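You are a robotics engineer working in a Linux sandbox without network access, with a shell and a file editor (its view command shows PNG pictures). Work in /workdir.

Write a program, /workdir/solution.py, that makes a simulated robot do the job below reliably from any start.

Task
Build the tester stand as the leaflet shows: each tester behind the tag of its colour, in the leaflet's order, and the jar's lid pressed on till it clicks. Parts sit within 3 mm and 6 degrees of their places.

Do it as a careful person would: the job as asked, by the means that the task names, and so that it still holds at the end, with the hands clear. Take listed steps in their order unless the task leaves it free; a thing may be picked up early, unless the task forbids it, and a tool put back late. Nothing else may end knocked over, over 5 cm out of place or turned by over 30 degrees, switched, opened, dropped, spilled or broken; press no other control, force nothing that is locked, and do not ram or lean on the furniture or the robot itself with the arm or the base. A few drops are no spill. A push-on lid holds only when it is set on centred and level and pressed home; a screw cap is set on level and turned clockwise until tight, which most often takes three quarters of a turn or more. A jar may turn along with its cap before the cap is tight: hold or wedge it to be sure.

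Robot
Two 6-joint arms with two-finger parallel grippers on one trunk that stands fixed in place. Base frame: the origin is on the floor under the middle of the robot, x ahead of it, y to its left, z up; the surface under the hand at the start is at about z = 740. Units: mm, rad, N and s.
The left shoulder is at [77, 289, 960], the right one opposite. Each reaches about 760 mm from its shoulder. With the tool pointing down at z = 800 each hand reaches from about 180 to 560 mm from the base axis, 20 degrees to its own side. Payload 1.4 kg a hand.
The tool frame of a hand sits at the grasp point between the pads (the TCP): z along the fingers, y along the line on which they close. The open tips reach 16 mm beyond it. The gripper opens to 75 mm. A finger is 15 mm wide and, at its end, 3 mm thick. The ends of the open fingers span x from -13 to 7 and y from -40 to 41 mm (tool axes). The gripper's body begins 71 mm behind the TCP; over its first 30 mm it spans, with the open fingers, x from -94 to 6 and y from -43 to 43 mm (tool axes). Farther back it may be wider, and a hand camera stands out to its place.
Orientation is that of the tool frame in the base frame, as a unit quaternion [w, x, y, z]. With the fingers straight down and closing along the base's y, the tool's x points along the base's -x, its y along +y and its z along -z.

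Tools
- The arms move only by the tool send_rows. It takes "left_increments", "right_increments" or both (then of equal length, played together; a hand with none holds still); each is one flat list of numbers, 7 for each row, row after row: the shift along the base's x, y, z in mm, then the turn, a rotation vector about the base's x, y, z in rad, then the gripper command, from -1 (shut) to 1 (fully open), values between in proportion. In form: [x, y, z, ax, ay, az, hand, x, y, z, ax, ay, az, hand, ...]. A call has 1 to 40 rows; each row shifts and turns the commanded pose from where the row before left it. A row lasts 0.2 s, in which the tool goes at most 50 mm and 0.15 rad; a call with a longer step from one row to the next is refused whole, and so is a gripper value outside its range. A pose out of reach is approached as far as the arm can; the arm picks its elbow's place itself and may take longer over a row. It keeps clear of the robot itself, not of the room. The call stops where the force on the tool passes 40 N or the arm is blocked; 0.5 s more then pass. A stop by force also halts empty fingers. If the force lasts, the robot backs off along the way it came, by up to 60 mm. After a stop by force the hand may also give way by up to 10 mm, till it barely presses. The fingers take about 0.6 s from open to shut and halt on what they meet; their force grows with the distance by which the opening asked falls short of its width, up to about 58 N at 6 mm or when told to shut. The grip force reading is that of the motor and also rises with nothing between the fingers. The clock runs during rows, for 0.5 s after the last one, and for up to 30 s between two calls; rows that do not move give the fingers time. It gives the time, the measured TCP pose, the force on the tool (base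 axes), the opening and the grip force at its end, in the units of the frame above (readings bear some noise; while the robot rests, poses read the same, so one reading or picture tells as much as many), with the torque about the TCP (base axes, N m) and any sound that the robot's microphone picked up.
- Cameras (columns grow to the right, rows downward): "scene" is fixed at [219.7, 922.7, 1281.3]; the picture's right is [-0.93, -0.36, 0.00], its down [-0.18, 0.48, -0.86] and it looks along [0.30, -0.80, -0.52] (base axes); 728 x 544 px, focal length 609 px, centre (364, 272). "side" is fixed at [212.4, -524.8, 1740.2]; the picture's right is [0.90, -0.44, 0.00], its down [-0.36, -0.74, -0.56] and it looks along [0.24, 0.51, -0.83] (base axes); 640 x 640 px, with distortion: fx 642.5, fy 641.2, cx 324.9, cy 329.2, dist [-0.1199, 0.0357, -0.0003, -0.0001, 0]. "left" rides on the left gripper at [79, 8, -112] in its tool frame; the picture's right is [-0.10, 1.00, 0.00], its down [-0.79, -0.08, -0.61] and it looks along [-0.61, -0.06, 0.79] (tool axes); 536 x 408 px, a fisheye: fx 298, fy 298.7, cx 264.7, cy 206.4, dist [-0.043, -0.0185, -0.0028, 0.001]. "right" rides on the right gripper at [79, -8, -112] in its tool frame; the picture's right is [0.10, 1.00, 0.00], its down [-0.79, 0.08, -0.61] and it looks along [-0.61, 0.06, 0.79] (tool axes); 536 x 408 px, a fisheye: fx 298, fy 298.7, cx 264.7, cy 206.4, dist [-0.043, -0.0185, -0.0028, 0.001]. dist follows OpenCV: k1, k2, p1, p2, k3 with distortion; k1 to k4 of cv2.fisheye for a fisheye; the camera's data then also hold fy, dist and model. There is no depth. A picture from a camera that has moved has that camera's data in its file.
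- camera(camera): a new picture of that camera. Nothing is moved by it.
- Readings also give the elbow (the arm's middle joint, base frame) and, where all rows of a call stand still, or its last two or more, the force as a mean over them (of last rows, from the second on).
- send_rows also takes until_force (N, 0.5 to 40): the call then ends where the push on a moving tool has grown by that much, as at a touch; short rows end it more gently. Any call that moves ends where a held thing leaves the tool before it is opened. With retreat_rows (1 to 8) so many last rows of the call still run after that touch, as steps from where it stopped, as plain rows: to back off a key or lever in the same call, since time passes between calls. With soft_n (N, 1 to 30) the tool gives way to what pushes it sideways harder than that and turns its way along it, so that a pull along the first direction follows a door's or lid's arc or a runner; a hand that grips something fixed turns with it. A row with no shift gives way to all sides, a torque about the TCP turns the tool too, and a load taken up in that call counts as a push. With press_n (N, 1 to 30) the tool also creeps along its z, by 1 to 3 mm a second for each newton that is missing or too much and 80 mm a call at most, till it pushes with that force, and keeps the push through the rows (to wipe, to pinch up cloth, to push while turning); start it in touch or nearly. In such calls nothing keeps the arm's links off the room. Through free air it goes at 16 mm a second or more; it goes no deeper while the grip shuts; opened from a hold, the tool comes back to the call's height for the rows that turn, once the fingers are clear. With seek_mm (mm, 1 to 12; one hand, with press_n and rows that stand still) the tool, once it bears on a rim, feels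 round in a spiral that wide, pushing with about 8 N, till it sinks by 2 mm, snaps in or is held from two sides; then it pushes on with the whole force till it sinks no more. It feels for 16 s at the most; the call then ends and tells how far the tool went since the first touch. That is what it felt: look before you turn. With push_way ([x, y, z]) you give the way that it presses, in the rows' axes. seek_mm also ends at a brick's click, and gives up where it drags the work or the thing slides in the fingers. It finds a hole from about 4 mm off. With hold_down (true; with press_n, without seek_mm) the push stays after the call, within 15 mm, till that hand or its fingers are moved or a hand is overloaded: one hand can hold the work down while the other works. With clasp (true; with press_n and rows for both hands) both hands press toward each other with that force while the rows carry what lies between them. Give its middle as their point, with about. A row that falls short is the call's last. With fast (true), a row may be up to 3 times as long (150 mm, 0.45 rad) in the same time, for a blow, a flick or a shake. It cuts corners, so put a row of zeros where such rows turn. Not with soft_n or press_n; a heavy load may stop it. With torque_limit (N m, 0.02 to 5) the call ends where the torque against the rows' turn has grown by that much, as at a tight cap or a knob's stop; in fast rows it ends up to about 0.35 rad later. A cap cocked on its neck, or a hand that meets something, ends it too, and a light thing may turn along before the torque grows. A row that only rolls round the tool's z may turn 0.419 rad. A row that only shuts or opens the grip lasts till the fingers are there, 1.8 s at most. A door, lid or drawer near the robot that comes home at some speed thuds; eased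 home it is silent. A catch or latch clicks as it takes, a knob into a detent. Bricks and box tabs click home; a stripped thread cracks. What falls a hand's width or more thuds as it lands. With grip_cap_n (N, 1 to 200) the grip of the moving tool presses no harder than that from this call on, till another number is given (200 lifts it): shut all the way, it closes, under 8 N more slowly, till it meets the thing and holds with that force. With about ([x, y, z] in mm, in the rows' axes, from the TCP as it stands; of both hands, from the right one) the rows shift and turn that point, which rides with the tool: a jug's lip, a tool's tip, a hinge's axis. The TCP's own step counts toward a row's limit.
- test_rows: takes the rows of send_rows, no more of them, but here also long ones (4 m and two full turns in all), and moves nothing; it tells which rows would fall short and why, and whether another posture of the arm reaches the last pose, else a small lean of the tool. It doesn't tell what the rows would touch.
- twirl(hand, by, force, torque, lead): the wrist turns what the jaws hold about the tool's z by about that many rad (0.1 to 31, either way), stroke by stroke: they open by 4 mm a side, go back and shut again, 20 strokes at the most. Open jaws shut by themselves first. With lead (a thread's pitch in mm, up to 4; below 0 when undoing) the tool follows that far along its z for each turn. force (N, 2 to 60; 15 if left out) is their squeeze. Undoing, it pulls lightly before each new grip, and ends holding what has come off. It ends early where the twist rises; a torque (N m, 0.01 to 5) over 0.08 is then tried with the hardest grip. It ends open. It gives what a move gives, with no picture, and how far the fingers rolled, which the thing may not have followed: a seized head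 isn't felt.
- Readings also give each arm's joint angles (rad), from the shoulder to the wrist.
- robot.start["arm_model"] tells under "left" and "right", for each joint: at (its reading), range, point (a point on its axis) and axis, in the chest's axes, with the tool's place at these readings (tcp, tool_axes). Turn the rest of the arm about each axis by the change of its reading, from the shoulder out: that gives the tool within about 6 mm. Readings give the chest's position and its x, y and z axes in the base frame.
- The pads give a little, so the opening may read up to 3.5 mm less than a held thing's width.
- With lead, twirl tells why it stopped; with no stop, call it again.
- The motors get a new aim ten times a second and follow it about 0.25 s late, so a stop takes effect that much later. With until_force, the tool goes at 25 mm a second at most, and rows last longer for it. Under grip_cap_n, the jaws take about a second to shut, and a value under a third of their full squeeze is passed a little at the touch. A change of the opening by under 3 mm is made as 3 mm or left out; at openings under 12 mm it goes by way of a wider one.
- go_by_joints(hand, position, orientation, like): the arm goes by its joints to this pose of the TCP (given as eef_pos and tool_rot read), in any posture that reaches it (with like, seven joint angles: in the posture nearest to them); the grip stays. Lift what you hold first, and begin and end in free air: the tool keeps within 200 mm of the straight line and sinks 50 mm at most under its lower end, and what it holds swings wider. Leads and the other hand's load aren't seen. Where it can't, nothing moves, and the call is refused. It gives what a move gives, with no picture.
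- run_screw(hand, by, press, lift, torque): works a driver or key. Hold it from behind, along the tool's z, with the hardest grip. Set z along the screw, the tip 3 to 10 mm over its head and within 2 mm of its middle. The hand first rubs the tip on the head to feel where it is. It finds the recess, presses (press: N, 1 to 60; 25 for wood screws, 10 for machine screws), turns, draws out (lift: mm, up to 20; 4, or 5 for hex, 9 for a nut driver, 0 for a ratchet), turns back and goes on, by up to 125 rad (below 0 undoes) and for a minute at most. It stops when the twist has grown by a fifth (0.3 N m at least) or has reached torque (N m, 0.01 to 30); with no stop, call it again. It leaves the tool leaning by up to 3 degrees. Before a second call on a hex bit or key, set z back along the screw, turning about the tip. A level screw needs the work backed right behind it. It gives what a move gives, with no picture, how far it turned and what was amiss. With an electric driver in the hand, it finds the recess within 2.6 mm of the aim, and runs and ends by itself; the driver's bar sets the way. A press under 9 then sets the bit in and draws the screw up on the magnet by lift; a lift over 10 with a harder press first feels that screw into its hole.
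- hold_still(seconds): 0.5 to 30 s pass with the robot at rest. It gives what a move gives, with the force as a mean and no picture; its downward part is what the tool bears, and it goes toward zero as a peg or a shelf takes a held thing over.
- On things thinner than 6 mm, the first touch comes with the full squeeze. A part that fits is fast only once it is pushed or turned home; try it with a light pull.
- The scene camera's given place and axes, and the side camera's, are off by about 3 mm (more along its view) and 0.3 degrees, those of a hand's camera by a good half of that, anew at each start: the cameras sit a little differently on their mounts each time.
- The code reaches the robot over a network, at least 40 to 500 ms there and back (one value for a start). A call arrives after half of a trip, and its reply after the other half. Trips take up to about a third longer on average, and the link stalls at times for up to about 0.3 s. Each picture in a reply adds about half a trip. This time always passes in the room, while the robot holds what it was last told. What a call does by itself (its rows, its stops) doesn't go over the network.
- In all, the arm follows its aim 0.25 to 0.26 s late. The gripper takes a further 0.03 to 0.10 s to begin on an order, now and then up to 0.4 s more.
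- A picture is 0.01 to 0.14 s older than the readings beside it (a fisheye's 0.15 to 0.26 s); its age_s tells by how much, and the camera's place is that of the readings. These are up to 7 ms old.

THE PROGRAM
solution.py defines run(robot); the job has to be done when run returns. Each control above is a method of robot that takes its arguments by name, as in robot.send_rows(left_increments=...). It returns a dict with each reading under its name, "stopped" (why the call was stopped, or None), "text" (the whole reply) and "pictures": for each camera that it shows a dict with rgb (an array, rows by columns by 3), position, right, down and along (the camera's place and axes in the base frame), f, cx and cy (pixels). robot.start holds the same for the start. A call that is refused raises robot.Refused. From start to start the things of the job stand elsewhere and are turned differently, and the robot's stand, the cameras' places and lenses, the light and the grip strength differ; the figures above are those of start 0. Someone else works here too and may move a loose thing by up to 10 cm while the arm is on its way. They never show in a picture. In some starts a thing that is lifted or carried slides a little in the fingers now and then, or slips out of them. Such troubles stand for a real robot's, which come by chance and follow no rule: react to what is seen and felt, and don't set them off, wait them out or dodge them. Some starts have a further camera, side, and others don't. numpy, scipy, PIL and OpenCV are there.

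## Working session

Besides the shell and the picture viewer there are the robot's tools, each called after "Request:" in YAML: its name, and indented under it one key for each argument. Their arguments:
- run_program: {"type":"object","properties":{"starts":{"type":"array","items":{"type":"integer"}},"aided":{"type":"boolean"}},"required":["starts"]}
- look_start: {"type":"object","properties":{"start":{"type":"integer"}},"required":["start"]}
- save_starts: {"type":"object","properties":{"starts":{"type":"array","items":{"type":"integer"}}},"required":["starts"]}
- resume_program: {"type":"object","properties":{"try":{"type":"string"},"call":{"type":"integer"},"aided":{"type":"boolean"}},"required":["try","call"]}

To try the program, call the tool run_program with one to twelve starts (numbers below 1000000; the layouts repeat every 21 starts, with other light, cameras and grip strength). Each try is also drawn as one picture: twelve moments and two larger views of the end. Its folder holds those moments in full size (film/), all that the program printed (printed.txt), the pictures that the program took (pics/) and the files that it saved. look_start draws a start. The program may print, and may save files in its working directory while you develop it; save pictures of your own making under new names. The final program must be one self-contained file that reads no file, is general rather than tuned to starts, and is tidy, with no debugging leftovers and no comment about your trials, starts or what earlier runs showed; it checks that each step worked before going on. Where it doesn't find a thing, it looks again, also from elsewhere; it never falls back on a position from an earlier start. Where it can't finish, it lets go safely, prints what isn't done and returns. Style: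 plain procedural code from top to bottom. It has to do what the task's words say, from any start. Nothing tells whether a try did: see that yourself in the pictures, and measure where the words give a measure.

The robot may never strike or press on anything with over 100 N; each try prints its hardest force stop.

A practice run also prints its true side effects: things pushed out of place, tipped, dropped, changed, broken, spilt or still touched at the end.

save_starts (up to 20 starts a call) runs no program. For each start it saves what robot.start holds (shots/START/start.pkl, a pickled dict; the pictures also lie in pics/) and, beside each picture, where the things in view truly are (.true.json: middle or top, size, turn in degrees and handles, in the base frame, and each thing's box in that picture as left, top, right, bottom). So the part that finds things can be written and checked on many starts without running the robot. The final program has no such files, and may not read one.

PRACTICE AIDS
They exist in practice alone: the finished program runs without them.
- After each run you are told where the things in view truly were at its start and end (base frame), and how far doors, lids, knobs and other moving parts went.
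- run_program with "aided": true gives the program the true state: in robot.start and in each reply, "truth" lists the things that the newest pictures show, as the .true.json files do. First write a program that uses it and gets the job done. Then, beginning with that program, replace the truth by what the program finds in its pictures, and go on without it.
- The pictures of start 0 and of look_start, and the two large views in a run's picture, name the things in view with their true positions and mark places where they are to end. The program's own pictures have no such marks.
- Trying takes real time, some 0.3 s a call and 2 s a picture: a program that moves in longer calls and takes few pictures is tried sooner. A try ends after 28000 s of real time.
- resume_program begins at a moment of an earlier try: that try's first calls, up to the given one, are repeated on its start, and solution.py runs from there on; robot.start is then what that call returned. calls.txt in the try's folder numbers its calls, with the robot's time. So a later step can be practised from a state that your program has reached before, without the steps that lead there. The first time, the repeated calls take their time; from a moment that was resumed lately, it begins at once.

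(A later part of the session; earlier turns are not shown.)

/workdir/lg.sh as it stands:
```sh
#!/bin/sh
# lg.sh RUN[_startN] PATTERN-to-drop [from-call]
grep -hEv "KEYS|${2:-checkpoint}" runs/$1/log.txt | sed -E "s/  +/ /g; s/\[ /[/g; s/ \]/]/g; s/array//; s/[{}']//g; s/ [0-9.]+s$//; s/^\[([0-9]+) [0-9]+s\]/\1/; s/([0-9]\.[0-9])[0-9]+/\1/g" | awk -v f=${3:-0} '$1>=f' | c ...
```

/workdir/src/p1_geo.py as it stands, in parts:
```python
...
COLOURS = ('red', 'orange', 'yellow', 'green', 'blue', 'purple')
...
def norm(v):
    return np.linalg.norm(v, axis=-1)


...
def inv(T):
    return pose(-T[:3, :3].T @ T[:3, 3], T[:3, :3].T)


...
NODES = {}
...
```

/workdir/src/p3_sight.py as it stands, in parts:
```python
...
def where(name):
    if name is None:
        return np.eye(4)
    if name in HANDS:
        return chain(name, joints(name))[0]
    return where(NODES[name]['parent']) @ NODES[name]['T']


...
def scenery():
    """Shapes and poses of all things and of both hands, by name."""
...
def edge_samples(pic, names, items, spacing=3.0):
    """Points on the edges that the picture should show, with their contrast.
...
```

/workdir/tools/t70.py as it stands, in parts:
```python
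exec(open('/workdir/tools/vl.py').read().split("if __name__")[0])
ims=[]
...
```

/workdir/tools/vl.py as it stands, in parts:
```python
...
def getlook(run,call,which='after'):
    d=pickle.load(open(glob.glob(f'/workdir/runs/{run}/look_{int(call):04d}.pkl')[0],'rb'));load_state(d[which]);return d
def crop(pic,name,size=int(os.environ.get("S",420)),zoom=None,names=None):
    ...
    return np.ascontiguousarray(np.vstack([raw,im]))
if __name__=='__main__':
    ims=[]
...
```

View /workdir/viz/v.png

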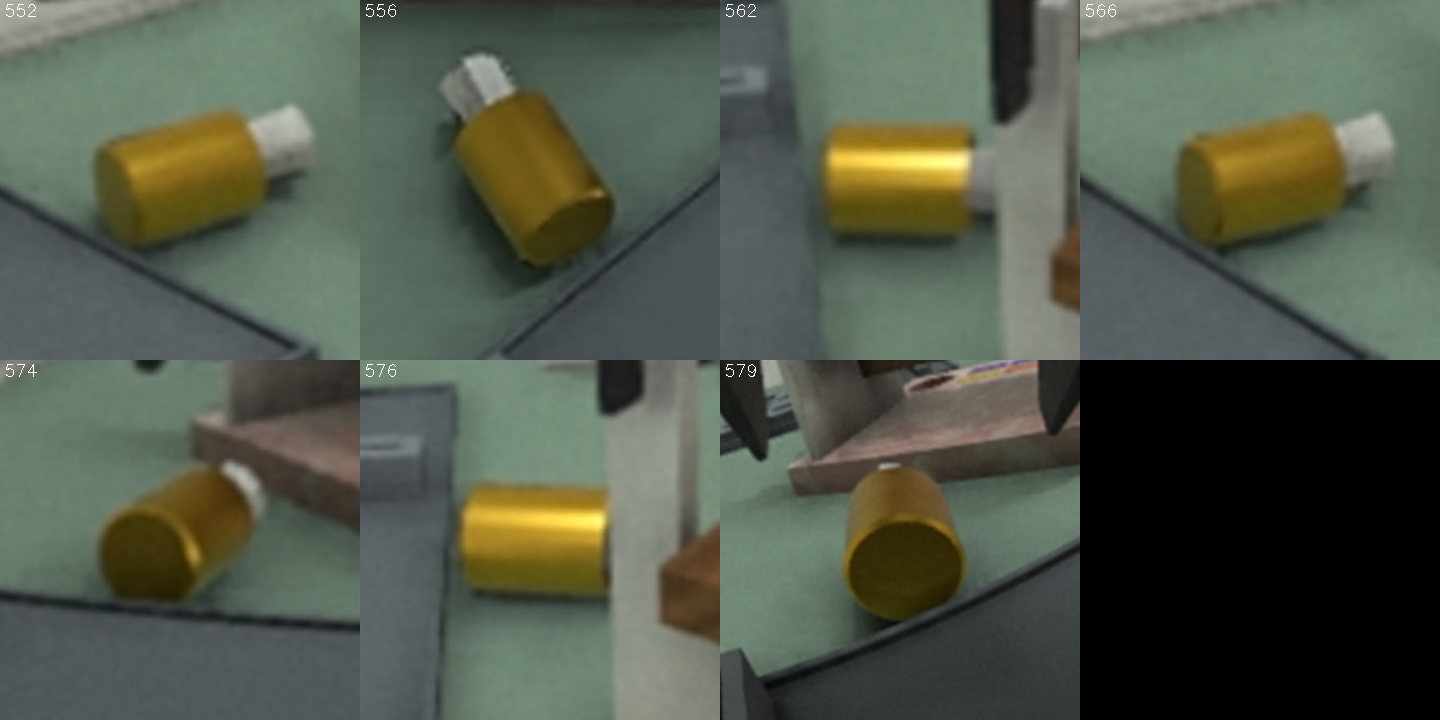

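```bash
cd /workdir && cat src/p7_hand.py
```

```text
# ---------------------------------------------------------------- handling

def view_merit(hand, T, points, busy, slant):
    """How well a hand at T sees points past the balls of the busy arm; slant is the cost of a flat view."""
    q, miss = solve(hand, T)
    if miss > 1 or slack(hand, q) < 0.1:
        return -10.0
    balls, C = arm_balls(hand, q), T @ NODES['camera ' + hand]['T']
    room = min(gap(balls, obstacles(), 40), ball_gap(balls, busy) - 25)
    rays, ranges, centres = unit(points - C[:3, 3]), norm(points - C[:3, 3]), busy[:, :3] - C[:3, 3]
    along = rays @ centres.T
    hidden = ((norm(centres) ** 2 - along ** 2 < busy[:, 3] ** 2) & (along < ranges[:, None] - 10)).any(1)
    fingers = [(SHAPES['finger +'], T @ shift(y=37)), (SHAPES['finger -'], T @ shift(y=-37)), (SHAPES['palm'], T)]
    hidden |= cast(FURNITURE + on_table() + fingers, C[:3, 3], rays)[0] < ranges - 10
    hidden |= (abs(rays @ C[:3, 0]) > 0.68) | (abs(rays @ C[:3, 1]) > 0.58)
    return 1 - hidden.mean() - ranges.mean() / 700 - slant * (1 + rays[:, 2].mean()) + min(room - 35, 0) / 15


def watch(hand, points, busy_poses=(), stay=0.12, slant=0.0):
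    """Puts a free hand where its camera sees points, clear of the other hand's poses.

    Stay is the worth of not moving; below zero, it asks for a view from another side.
    """
    worker, middle = other(hand), points.mean(0)
    sight = unit(middle - where('camera ' + hand)[:3, 3])
    stances = [solve(worker, T)[0] for T in busy_poses] or [joints(worker)]
    busy = np.vstack([arm_balls(worker, q, load=False) for q in stances])
    options = [(view_merit(hand, where(hand), points, busy, slant) + stay, None)]
    for off, tilt, far in itertools.product(range(-60, 61, 20), (0, 15, 30, 45), (220, 280, 350, 430)):
        T = pointing(bearing(hand, middle) + off, tilt)
        T[:3, 3] = middle - apply(T, NODES['camera ' + hand]['T'][:3, 3] + far * unit([-0.27, 0, 1]))
        change = min(0.5, norm(sight - T[:3, :3] @ unit([-0.27, 0, 1])))
        options.append((view_merit(hand, T, points, busy, slant) + change * (stay < 0), T))
    for _, T in sorted(options, key=lambda option: -option[0])[:8]:
        spare, path = (0, []) if T is None else route(hand, T)
        log('watch', hand, round(_, 2), None if T is None else six(T), round(spare))
        if spare > -6:
            if path:
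                drive(hand, path)
            break
    if ARM[hand]['opening'] < 70:
        set_fingers(hand, 75)


def grip(hand, name, grasp, opening, width, hover=18):
    """Closes the fingers gently on a thing; grasp is the tool's pose in the thing's frame."""
    travel(hand, backed_off(where(name) @ grasp, hover + 25))
    expect(hand, name)
    if abs(ARM[hand]['opening'] - opening) > 2:
        set_fingers(hand, opening)
    glide(hand, backed_off(where(name) @ grasp, hover))
    expect(hand, name)
    settle(hand, backed_off(where(name) @ grasp, hover))
    log('over', name, (inv(where(name) @ grasp) @ where(hand))[1, 3].round(1))
    if abs((inv(where(name) @ grasp) @ where(hand))[1, 3]) > 7:
        glide(hand, backed_off(where(hand), 35), 8)
        raise Trouble(f'the fingers do not come over the {name}')
    glide(hand, where(name) @ grasp, 6)
    if name != 'plinth':
        look(hand, name, SHIFTS[:2])
    if settle(hand, where(name) @ grasp, 3.5, 2):
        rows = [joints(hand)] * 4
        if kind_of(name) in PLATES and not holder_of(name) and width > 10 and where(name)[2, 2] < 0.5:
            drive(hand, rows, [spring(hand, rows[0], -force * UP) for force in (1, 2, 2.5, 2.5)])
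            send(hand, [ARM[hand]['aim']] * 2, [-1, -1], grip_cap_n=14)
        else:
            set_fingers(hand, 0, grip_cap_n=14)
    log('shut', six(inv(where(name) @ grasp) @ where(hand)), ARM[hand]['opening'])
    ARM[hand]['hold'] = ARM[hand]['opening']
    if not max(1.0, width - 4) < ARM[hand]['hold'] < width + 2:
        let_go(hand, opening)
        loosen(name, freedom(name, 4))
        raise Trouble(f'the fingers missed the {name}')


def squeeze(hand):
    set_fingers(hand, 0, grip_cap_n=200)


def let_go(hand, opening):
    set_fingers(hand, opening)
    glide(hand, backed_off(where(hand), 50), 8)


def squared(name, grasp):
    """Notes that the fingers have centred and squared a part."""
    A = twist(grasp)
    H, E = np.zeros((3, len(BELIEF['cov']))), NODES[name]['T'] @ grasp
    loosen(name, A @ spread(0.5, 1 + abs(E[1, 3]) / 2, 0.5, 3, 1, 2) @ A.T)
    H[:, NODES[name]['states']] = twist(inv(grasp))[[1, 3, 5]]
    constrain(H, -np.r_[E[1, 3], rotvec(E[:3, :3])[[0, 2]]], [0.4, 0.012, 0.03])


HOVER = dict(side=30, step=22, board=38, tag=22, tester=28, cup=35, jar=30, lid=18)


def pick(name, hand, grasp, aside, width):
    kind = kind_of(name)
    log('PICK', hand, name, grasp[:3, 3], np.degrees(np.arccos(-grasp[2, 2])).round(), width, aside[1,3])
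    askew = solve(hand, shift(z=10) @ where(name) @ grasp)[1] > 5
    grip(hand, name, grasp @ aside, width + PICK_ROOM, width, HOVER[kind])
    hang(name, hand)
    if not askew:
        squeeze(hand)
    glide(hand, shift(z=ENTRY[kind][3] + 14) @ where(hand), 5)
    if askew:
        squeeze(hand)
    squared(name, grasp)


def set_down(holder, hand, name):
    """Stands a held part on the table or a tray, where a hand can take it on."""
    W = choose_place(holder, hand, name)
    log('SET DOWN', holder, six(W))
    ROBOT['spin'] = picking(holder, name, W, inv(NODES[name]['T']), ARM[holder]['hold'])[1]
    travel(holder, tool_for(name, shift(z=35) @ W))
    look(holder, name, SHIFTS)
    glide(holder, tool_for(name, shift(z=5) @ W), 6)
    settle(holder, tool_for(name, shift(z=5) @ W), 2, 2)
    play(holder, name, [(5, W, -1.5 * UP, (0, 0, 0)), (2, W, -1.5 * UP, (0, 0, 0))])
    set_fingers(holder, 0)
    floor = next((tray for tray in STOCK if W[2, 3] > TABLE and over(tray, W[None, :2, 3])[0]), None)
    W = shift(*where(name)[:2, 3], W[2, 3]) @ turn(z=yaw_of(where(name)))
    put(name, floor, inv(where(floor)) @ W, on_surface(3, 2))
    let_go(holder, ARM[holder]['hold'] + PLACE_ROOM + 2)


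def hand_over(name, W, grasp, width):
    """Passes a part to the other hand, which takes it at the pose W with a grasp."""
    giver = holder_of(name)
    taker = other(giver)
    log('HAND OVER', giver, six(W), six(grasp))
    park(taker)
    travel(giver, W @ inv(NODES[name]['T']))
    look(giver, name, SHIFTS)
    grip(taker, name, grasp, width + PICK_ROOM, width)
    hang(name, taker)
    squeeze(taker)
    let_go(giver, ARM[giver]['hold'] + PICK_ROOM)
    squared(name, grasp)
    look(giver, name, SHIFTS)


def regrip(hand, name):
    """Changes the hold on a part for one that suits its place: by way of the table, or else of the other hand."""
    while not can_stand(name, inv(NODES[name]['T'])):
        hand_over(name, *next_hand_over(hand, name))
        if held(hand):
            return
    park(other(holder_of(name)))
    set_down(holder_of(name), hand, name)
    park(other(hand))
    pick(name, *choose_grasp(hand, name, 0)[1:])


def well_held(hand, name):
    """Whether a hand holds a part by a grasp that was meant for its place, and still reaches that place."""
    return held(hand) and not ROBOT['makeshift'] and placing(hand, name, inv(NODES[name]['T']))[0] > -20


def take(hand, name, daring):
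    """Gets a part into a hand. One that lies awkwardly is lifted in whatever way works, and gripped anew."""
    if not holder_of(name):
        ease, *way = choose_grasp(hand, name, daring)
        log('ease', round(ease, 1))
        ROBOT['makeshift'] = ease < (-30 if kind_of(name) in PLATES and where(name)[2, 2] > 0.9 else 3 * daring - 8)
        if ROBOT['makeshift']:
            way = choose_rescue(hand, name, daring)
            park(other(way[0]))
        pick(name, *way)
    if not well_held(hand, name):
        regrip(hand, name)
        ROBOT['makeshift'] = False
        park(other(hand))
        park(hand)


def unsteady_frame(degrees):
    """The sides have play in their slots, and the whole frame can lean with them."""
    mode = np.zeros(len(BELIEF['cov']))
    for name in FRAME:
        if NODES[name]['parent'] == 'plinth':
            mode[NODES[name]['states']] = sway(name), 0, 0, 0, kind_of(name) == 'side', 0
            loosen(name, spread(0.1, 0.05, 0.02, 0.02, 0.2 * (kind_of(name) == 'side'), 0.02))
    BELIEF['cov'] += np.outer(mode, mode) * np.radians(degrees) ** 2


def note_seated(name):
    """Puts a part in its seat, with the play that it has there."""
    wobble = dict(tag=2.0, tester=1.5, cup=1.0, jar=1.0).get(kind_of(name), 0.2)
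    put(name, BASES[name], inv(where(BASES[name])) @ seat_of(name),
        spread(0.4, 0.3, 0.1, wobble, 0.3 + wobble / 2, 0.3), True)


def tool_for(name, W):
    return W @ turn(z=ROBOT['spin']) @ inv(NODES[name]['T'])


def play(hand, name, keys):
    """Leads a held part through keys: rows, pose, force and the point it acts at (seat's axes)."""
    seat, poses, forces, points = seat_of(name), [], [], []
    last = (where(name) @ turn(z=-ROBOT['spin']), np.zeros(3), np.array(keys[0][3], float))
    for rows, W, force, point in keys:
        for f in np.arange(1, rows + 1) / rows:
            poses.append(blend(last[0], W, f))
            forces.append(seat[:3, :3] @ (last[1] + f * (force - last[1])))
            points.append(apply(poses[-1], last[2] + f * (point - last[2])))
        last = W, np.array(force, float), np.array(point, float)
    path = joint_path(hand, [tool_for(name, W) for W in poses])
    return drive(hand, path, [spring(hand, *row) for row in zip(path, forces, points)])


def seat_error(name):
    return inv(seat_of(name)) @ where(name) @ turn(z=-ROBOT['spin'])


def proud(name):
    """How far (mm) the highest part of a thing's foot is above its seat."""
    form = NODES[name]['shape']
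    foot = form['skin'][form['skin'][:, 2] < form['low'][2] + 0.1]
    return apply(seat_error(name), foot)[:, 2].max() - form['low'][2]


def circling(name, push):
    """Keys that work a part home: it is rocked, and drawn round in circles as wide as the frame's play."""
    form, keys = NODES[name]['shape'], []
    play_x, rock = frame_play(name) + 2 * (name in FRAME[2:]), np.minimum(3, 90 / form['high'][1::-1])
    for a in np.radians(np.arange(180, 720, 90)):
        W = seat_of(name) @ shift(x=play_x * np.cos(a)) @ turn(*rock * (np.sin(a), np.cos(a)))
        keys.append((3 + int(play_x / 4), W, (2.5 * np.cos(a), 2 * np.sin(a), -push), (0, 0, 0)))
    return keys


def watch_grip(camera, name):
    """Looks at a held part. If it has slid far, the way to its place has to be planned anew.

    A tester swings easily by its cap. The smaller parts show a slide only to the camera that carries them.
    """
    before, tester = NODES[name]['T'], kind_of(name) == 'tester'
    if tester:
        loosen(name, in_fingers(name, spread(0.3, 0.1, 0.3, 0.2, 2 if held(camera) else 3, 0.2)))
    pic = look(camera, name, SHIFTS if held(camera) or tester or name in FRAME else (0,))
    log('inhand', six(inv(before) @ NODES[name]['T']))
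    if apart(before, NODES[name]['T'])[1] > 7:
        raise Trouble(f'the {name} has slid in the fingers')
    return pic


def aim(hand, name):
    """Brings a held part just over its seat, by the pictures of both hands; returns whether it got there.

    A step comes in from the front, as there is no room behind it.
    """
    depth, standoff = ENTRY[kind_of(name)][3], 16 * (kind_of(name) == 'step')
    above = tool_for(name, entry_pose(name, depth + 31) @ shift(y=-standoff))
    travel(hand, above if solve(hand, above)[1] < 1 else shift(z=-13) @ above)
    loosen(name, spread(0.5, 0.5, 0.5, 0.5, 0.5, 0.5))
    watch_grip(hand, name)
    if name in FRAME:
        watch_grip(other(hand), name)
    glide(hand, tool_for(name, entry_pose(name, depth + 6) @ shift(y=-0.4 * standoff)), 6)
    cameras = (other(hand), hand) if kind_of(name) == 'tester' else (hand, other(hand))
    pics = [watch_grip(camera, name) for camera in cameras]
    if all('plinth' in pic['astray'] for pic in pics):
        NODES['plinth']['lost'] = True
        raise Trouble('the stand is not where it was')
    near = settle(hand, tool_for(name, entry_pose(name, depth + 5)), 0.8)
    log('aimed', six(inv(entry_pose(name, depth + 5)) @ where(name) @ turn(z=-ROBOT['spin'])))
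    return near


def press_lid(hand):
    """Presses the lid on, harder each time, and returns whether it has clicked."""
    for force in (10, 18, 26, 33):
        if ROBOT['clicked']:
            break
        level = seat_of('lid') @ shift(z=seat_error('lid')[2, 3]), -force * UP, (0, 0, 0)
        play(hand, 'lid', [(6, *level), (4, *level)])
        log('press', force, six(seat_error('lid')), ROBOT['reply'][hand + '_contact_force'])
    return ROBOT['clicked']


def feel_in(hand, name):
    """Sets the leading corner down, draws it against the rim, then rights the part and presses it."""
    corner, _, inset, depth = ENTRY[kind_of(name)]
    lead, bias = np.r_[corner, 0], -2.0 * np.r_[np.sign(inset), 0]
    home = seat_of(name), -3 * UP, (0, 0, 0)
    rim = depth - 10 * (name == 'board')
    keys = [(4, entry_pose(name, depth - 2), (0, 0, 0), lead), (2, entry_pose(name, rim - 2), -2.0 * UP, lead)]
    if kind_of(name) == 'tag':
        give = pose(where('plinth')[:3, 0] * frame_play(BASES[name]))
        keys += [(4, entry_pose(name, rim - 3, 1, (1, 0)), (0, 2, -2), lead),
                 (3, entry_pose(name, rim - 4, (0.4, 1), (1, 0)), (0, 1, -2), lead),
                 (6, give @ entry_pose(name, rim - 4, (0.3, 1), 0), (3.5, 0.5, -1.5), lead),
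                 (5, give @ entry_pose(name, depth / 3, 0, 0), (2, 0, -2.5), 0.5 * lead)]
    else:
        keys += [(5, entry_pose(name, rim - 3, 1, 0), bias - 2.0 * UP, lead),
                 (6, entry_pose(name, depth / 3, 0, 0), 0.5 * bias - 2.5 * UP, 0.5 * lead)]
    play(hand, name, keys + [(3, *home)])
    log('pressed', six(seat_error(name)), proud(name).round(1))
    if name == 'lid':
        return press_lid(hand)
    for push in (3, 6, 9):
        astray = kind_of(name) == 'tag' and abs(seat_error(name)[1, 3]) > 4
        if astray or proud(name) < (1 if push == 3 else 2.2) or (push > 3 and proud(name) > rim - 2):
            break
        play(hand, name, [(1, *home), *circling(name, push), (3, *home)])
        log('wiggled', six(seat_error(name)), proud(name).round(1))
    off = abs(seat_error(name)[:2, 3]) - (10 + frame_play(name), 6 if kind_of(name) in ('tag', 'board') else 14)
    return -5 < proud(name) < 3.5 and off.max() < 0


def insert(hand, name, again):
    """Puts a held part in its seat. At a further attempt it is watched from elsewhere, and then gripped anew."""
    depth, skin_points = ENTRY[kind_of(name)][3], NODES[name]['shape']['skin']
    ROBOT['spin'] = placing(hand, name, inv(NODES[name]['T']))[1]
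    hover, ROBOT['clicked'] = entry_pose(name, depth + 6), False
    watch(other(hand), apply(hover, skin_points[skin_points[:, 2] < 20]),
          [tool_for(name, shift(z=z) @ hover) for z in (-depth, 40)], -1 if again else 0.12)
    for _ in range(3):
        near = aim(hand, name)
        checkpoint(name + ' aim')
        if near and feel_in(hand, name):
            play(hand, name, [(4, ideal_seat(name) @ shift(z=seat_error(name)[2, 3]), -0.5 * UP, (0, 0, 0))])
            return
        set_fingers(hand, 0)
        glide(hand, shift(z=max(10, depth + 10 - seat_error(name)[2, 3])) @ where(hand), 5)
        unsteady_frame(2)
    ROBOT['makeshift'] = again and can_stand(name, inv(NODES[name]['T']))
    raise Trouble(f'the {name} does not go in')


def sits(hand, name):
    """Whether the pictures show a part in its seat. A doubt has to hold from a second place."""
    for again in (False, True):
        if again:
            watch(hand, apply(seat_of(name), NODES[name]['shape']['skin']), stay=-1, slant=0.5)
        note_seated(name)
        unsteady_frame(2)
        shares = look(other(hand), name)['share'][name], look(hand, name, SHIFTS)['share'][name]
        log('DONE', name, six(seat_error(name)), 'lean', np.degrees(frame_lean()).round(1), true_error(name))
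        if max(shares) > 0.58 and norm(seat_error(name)[:2, 3]) < 3 and proud(name) < 2.8:
            return True
    NODES[name]['lost'] = max(shares) <= 0.58
    return False


def release(hand, name):
    set_fingers(hand, 0)
    log('relaxed', six(seat_error(name)))
    note_seated(name)
    let_go(hand, WIDTH[kind_of(name)] + PLACE_ROOM)
    if not sits(hand, name):
        raise Trouble(f'the {name} does not sit in its place')
```

```bash
cd /workdir && cat tools/endv.py; python tools/endv.py 054; ls runs/054_start88 | grep -v "^look_\|^ck_" ; ls runs/054_start88/pics | tail -4
```

```text
# endv.py RUN [cam] : last hand pictures of a batch
import sys,glob,cv2,numpy as np
ims=[];cam=sys.argv[2] if len(sys.argv)>2 else 'right'
for d in sorted(glob.glob(f'/workdir/runs/{sys.argv[1]}_start*'),key=lambda d:int(d.split('start')[1])):
    f=sorted(glob.glob(d+f'/pics/*_{cam}.png'),key=lambda f:int(f.split('/')[-1].split('_')[0]))[-1]
    im=cv2.imread(f)[::-1,::-1][48:408,70:470];im=(255*(im/255.)**.75).astype(np.uint8).copy()
    cv2.putText(im,d.split('start')[1],(4,20),0,.7,(255,255,255),2);ims.append(im)
while len(ims)%4:ims.append(0*ims[0])
cv2.imwrite('/workdir/viz/v.png',np.vstack([np.hstack(ims[k:k+4]) for k in range(0,len(ims),4)]))
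calls.txt
film
film.png
log.txt
pics
printed.txt
sends.pkl
solution.py
900_left.json
900_left.png
901_right.json
901_right.png
```

View /workdir/viz/v.png

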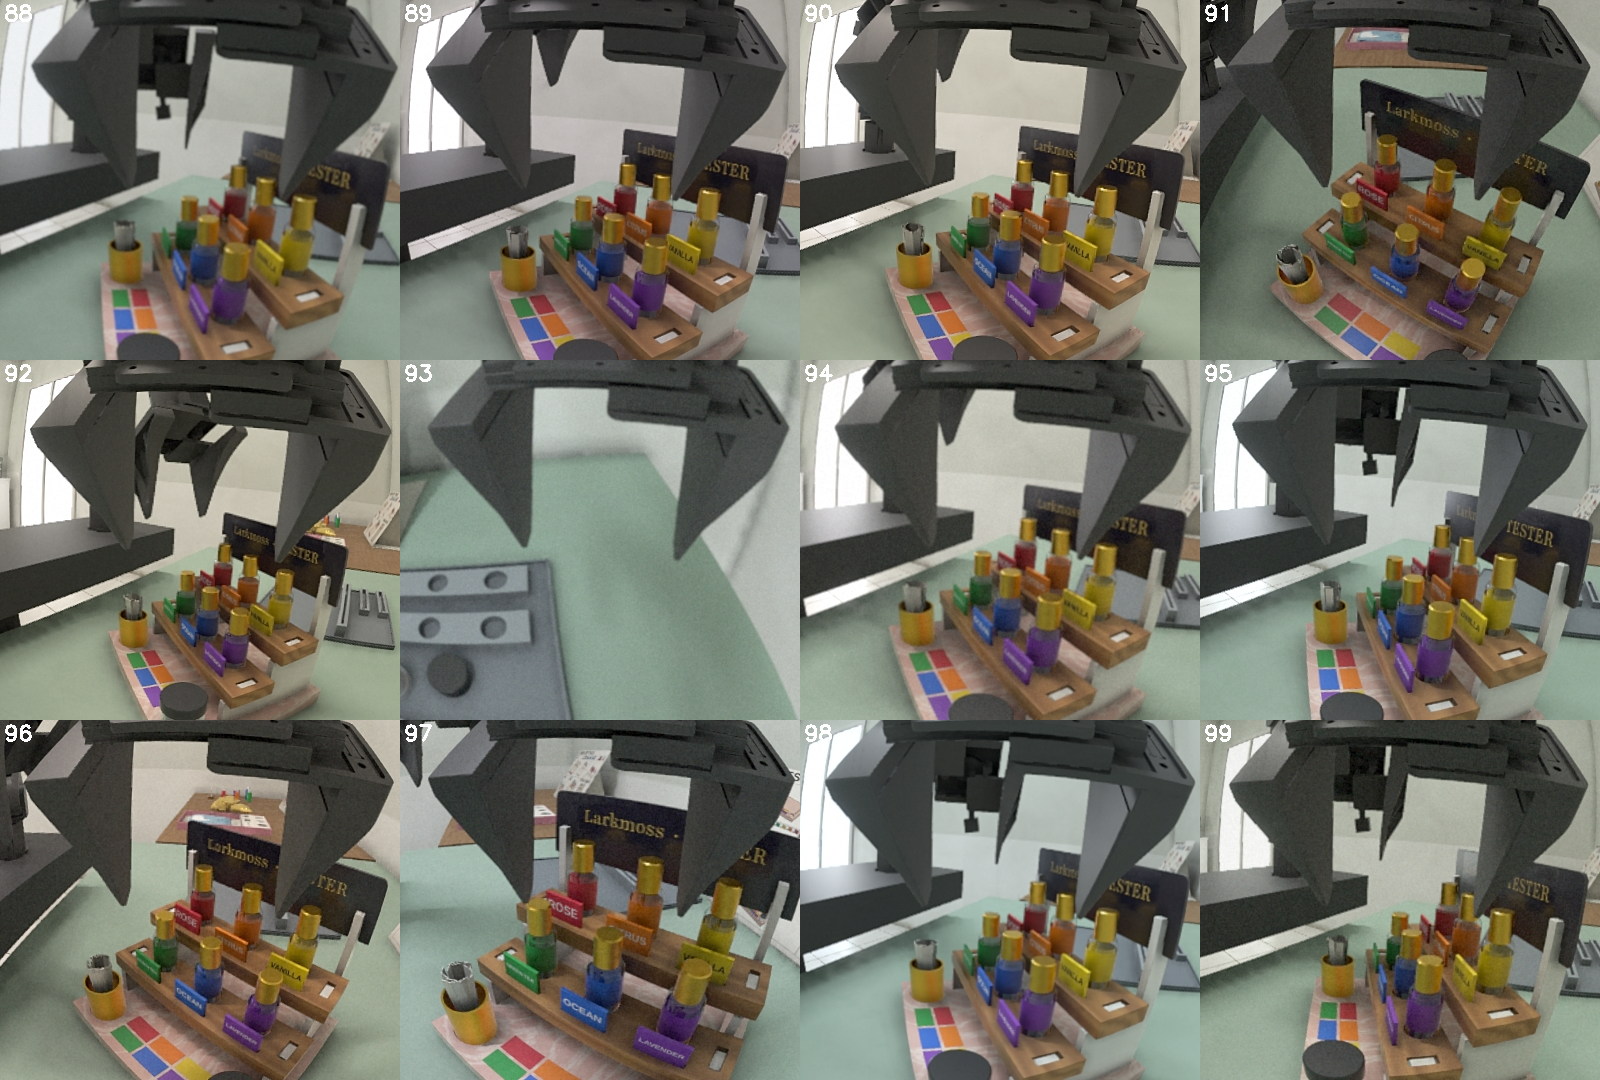

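```bash
cd /workdir && ./lg.sh 054_start88 "watch|look|guess" 250 | grep -n -i "green\|TROUBLE" | head -40; ls runs/054_start88/film; grep -n "tag green" runs/054_start88/log.txt | grep "look" | awk '{print $1}' | tr '\n' ' '
```

```text
67:394 PICK right tag green [0. 0. 28.] 30.0 36 0.0
68:402 over tag green 0.2
72:409 TROUBLE the tag green slipped out of the fingers
73:415 REFOUND tag green True [385. -252. 742.] 88.0 -87.0 None
74:415 == checkpoint tag green refound call 415
77:416 PICK right tag green [14.4 17.7 15.] 90.0 30 0.0
78:422 over tag green 0.4
83:429 TROUBLE the tag green slipped out of the fingers
84:435 REFOUND tag green True [375. -117. 741.] 88.0 -70.0 None
85:435 == checkpoint tag green refound call 435
88:435 PICK right tag green [-0. 17.7 27.4] 70.0 36 0.0
89:443 over tag green -1.1
91:449 TROUBLE the fingers missed the tag green
94:449 PICK right tag green [-8. 16.6 15.] 90.0 30 0.0
95:457 over tag green -1.7
97:463 TROUBLE the fingers missed the tag green
100:464 PICK left tag green [-0. 17.7 27.4] 70.0 36 0.0
101:467 TROUBLE the tag green has shifted
104:467 PICK left tag green [1.5 17.7 15.] 90.0 30 0.0
105:475 over tag green -2.0
109:493 over tag green 0.4
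115:512 == checkpoint tag green aim call 512
118:519 DONE tag green [0.1 0.0 -0. -0.4 0.3 0.0] lean -0.1 None
119:519 == checkpoint tag green call 519
186:666 PICK right tester green [-0.1 -3. 73.5] 30.0 18 0.0
187:673 over tester green -0.7
193:688 == checkpoint tester green aim call 688
196:695 DONE tester green [0.1 -0.1 0.0 1.2 0.6 -18.1] lean 0.0 None
197:695 == checkpoint tester green call 695
268:844 inspect tag green 0.9
274:844 inspect tester green 0.9
00_0s.png
01_43s.png
02_89s.png
03_156s.png
04_233s.png
05_358s.png
06_574s.png
07_848s.png
08_994s.png
09_1226s.png
10_1434s.png
11_1720s.png
450:[396 451:[399 453:[405 485:[418 486:[421 488:[424 523:[437 524:[440 526:[445 532:[451 533:[454 535:[459 541:[467 546:[469 547:[472 549:[477 553:[485 554:[488 555:[491 557:[495 559:[500 561:[506 563:[508 565:[509 571:[518 572:[519 
```

```bash
cd /workdir && S=330 python tools/vl.py 054_start88 396:tag_green 399:tag_green 418:tag_green 437:tag_green 440:tag_green 451:tag_green 454:tag_green 469:tag_green && cp viz/v.png viz/a.png && S=330 python tools/vl.py 054_start88 472:tag_green 485:tag_green 488:tag_green 506:tag_green 508:tag_green 509:tag_green 518:tag_green 519:tag_green && python -c "
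import cv2,numpy as np
a=cv2.imread('viz/a.png');b=cv2.imread('viz/v.png');cv2.imwrite('viz/v.png',np.vstack([a[:330],b[:330]]))"
```

```text
(no output)
```

View /workdir/viz/v.png

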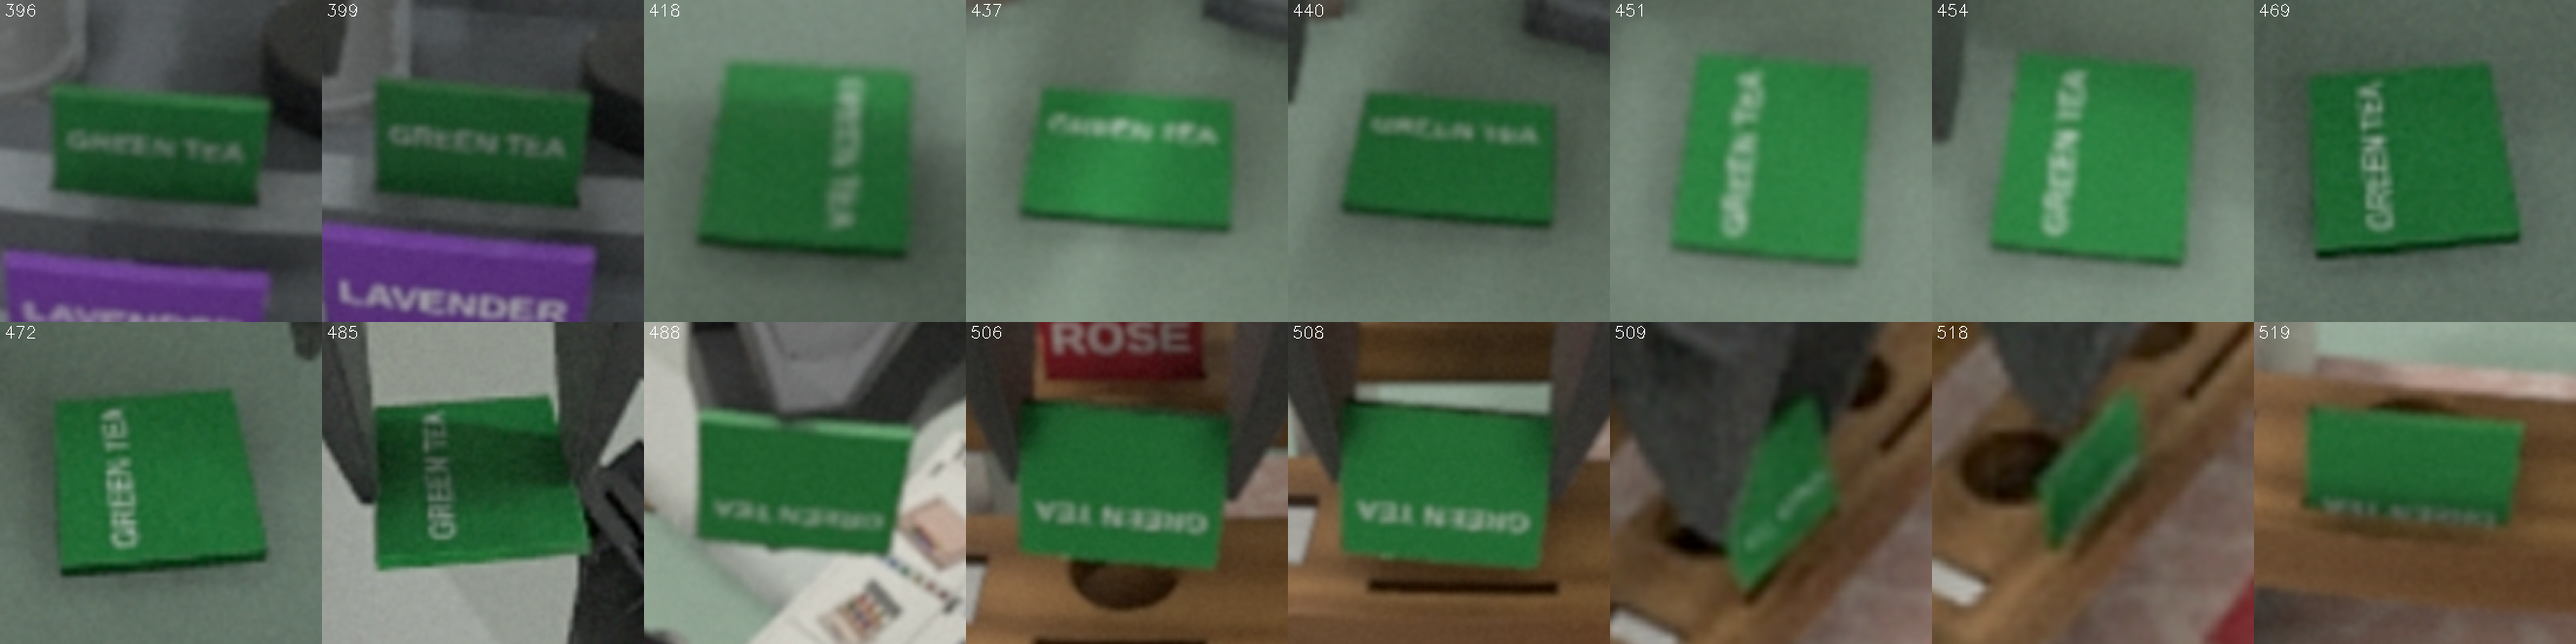

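```bash
cd /workdir && cat > tools/t71.py <<'E'
exec(open('/workdir/tools/vl.py').read().split("if __name__")[0])
best=[]
for run in ('054_start91','054_start97','054_start95'):
  for f in sorted(glob.glob(f'/workdir/runs/{run}/look_*.pkl'))[::2]:
    c=int(f[-8:-4]);d=getlook(run,c);pic=dict(d['pic'])
    for col in COLOURS:
        n='tag '+col
        if NODES[n]['lost']:continue
        e=(inv(where(n))@where(pic['node']))[:3,3]-(0,0,20)
        if e[1]>0:
            s=edge_samples(pic,[n],scenery(),2)
            best.append((len(s['item'])*e[1]/norm(e),run,c,n))
best.sort(reverse=True);ims=[]
for b in best[:7]:
    print(b);d=getlook(b[1],b[2]);ims.append(crop(dict(d['pic']),b[3],300)[:300])
cv2.imwrite('/workdir/viz/v.png',np.hstack(ims))
E
python tools/t71.py
```

```text
Traceback (most recent call last):
  File "/workdir/tools/t71.py", line 11, in <module>
    s=edge_samples(pic,[n],scenery(),2)
  File "all", line 587, in edge_samples
KeyError: 'tag red'
```

View /workdir/viz/v.png

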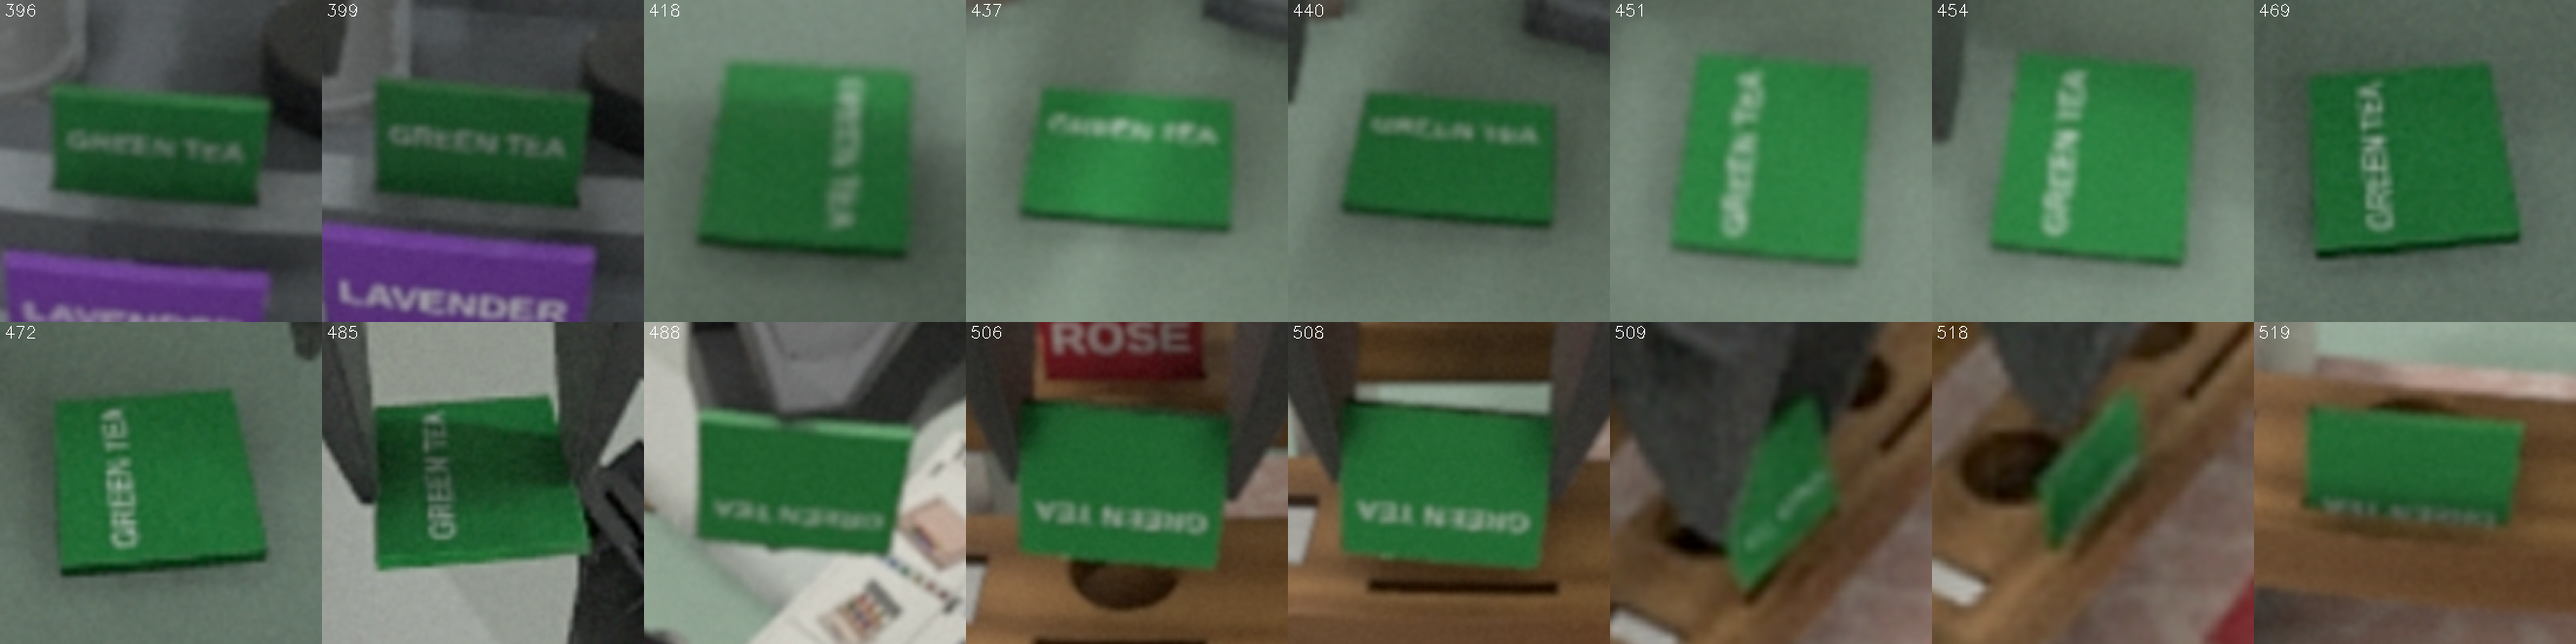

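```bash
cd /workdir && sed -i "s/if NODES\[n\]\['lost'\]:continue/if n not in things():continue/" tools/t71.py && python tools/t71.py
```

```text
(np.float64(18.906804313731712), '054_start91', 659, 'tag green')
(np.float64(8.703897024577614), '054_start97', 7, 'tag yellow')
(np.float64(8.327168264785879), '054_start91', 659, 'tag red')
(np.float64(7.957761052401832), '054_start91', 6, 'tag yellow')
(np.float64(7.433845958044225), '054_start97', 7, 'tag purple')
(np.float64(6.953160357706574), '054_start91', 6, 'tag purple')
(np.float64(3.758899709835687), '054_start95', 634, 'tag green')
```

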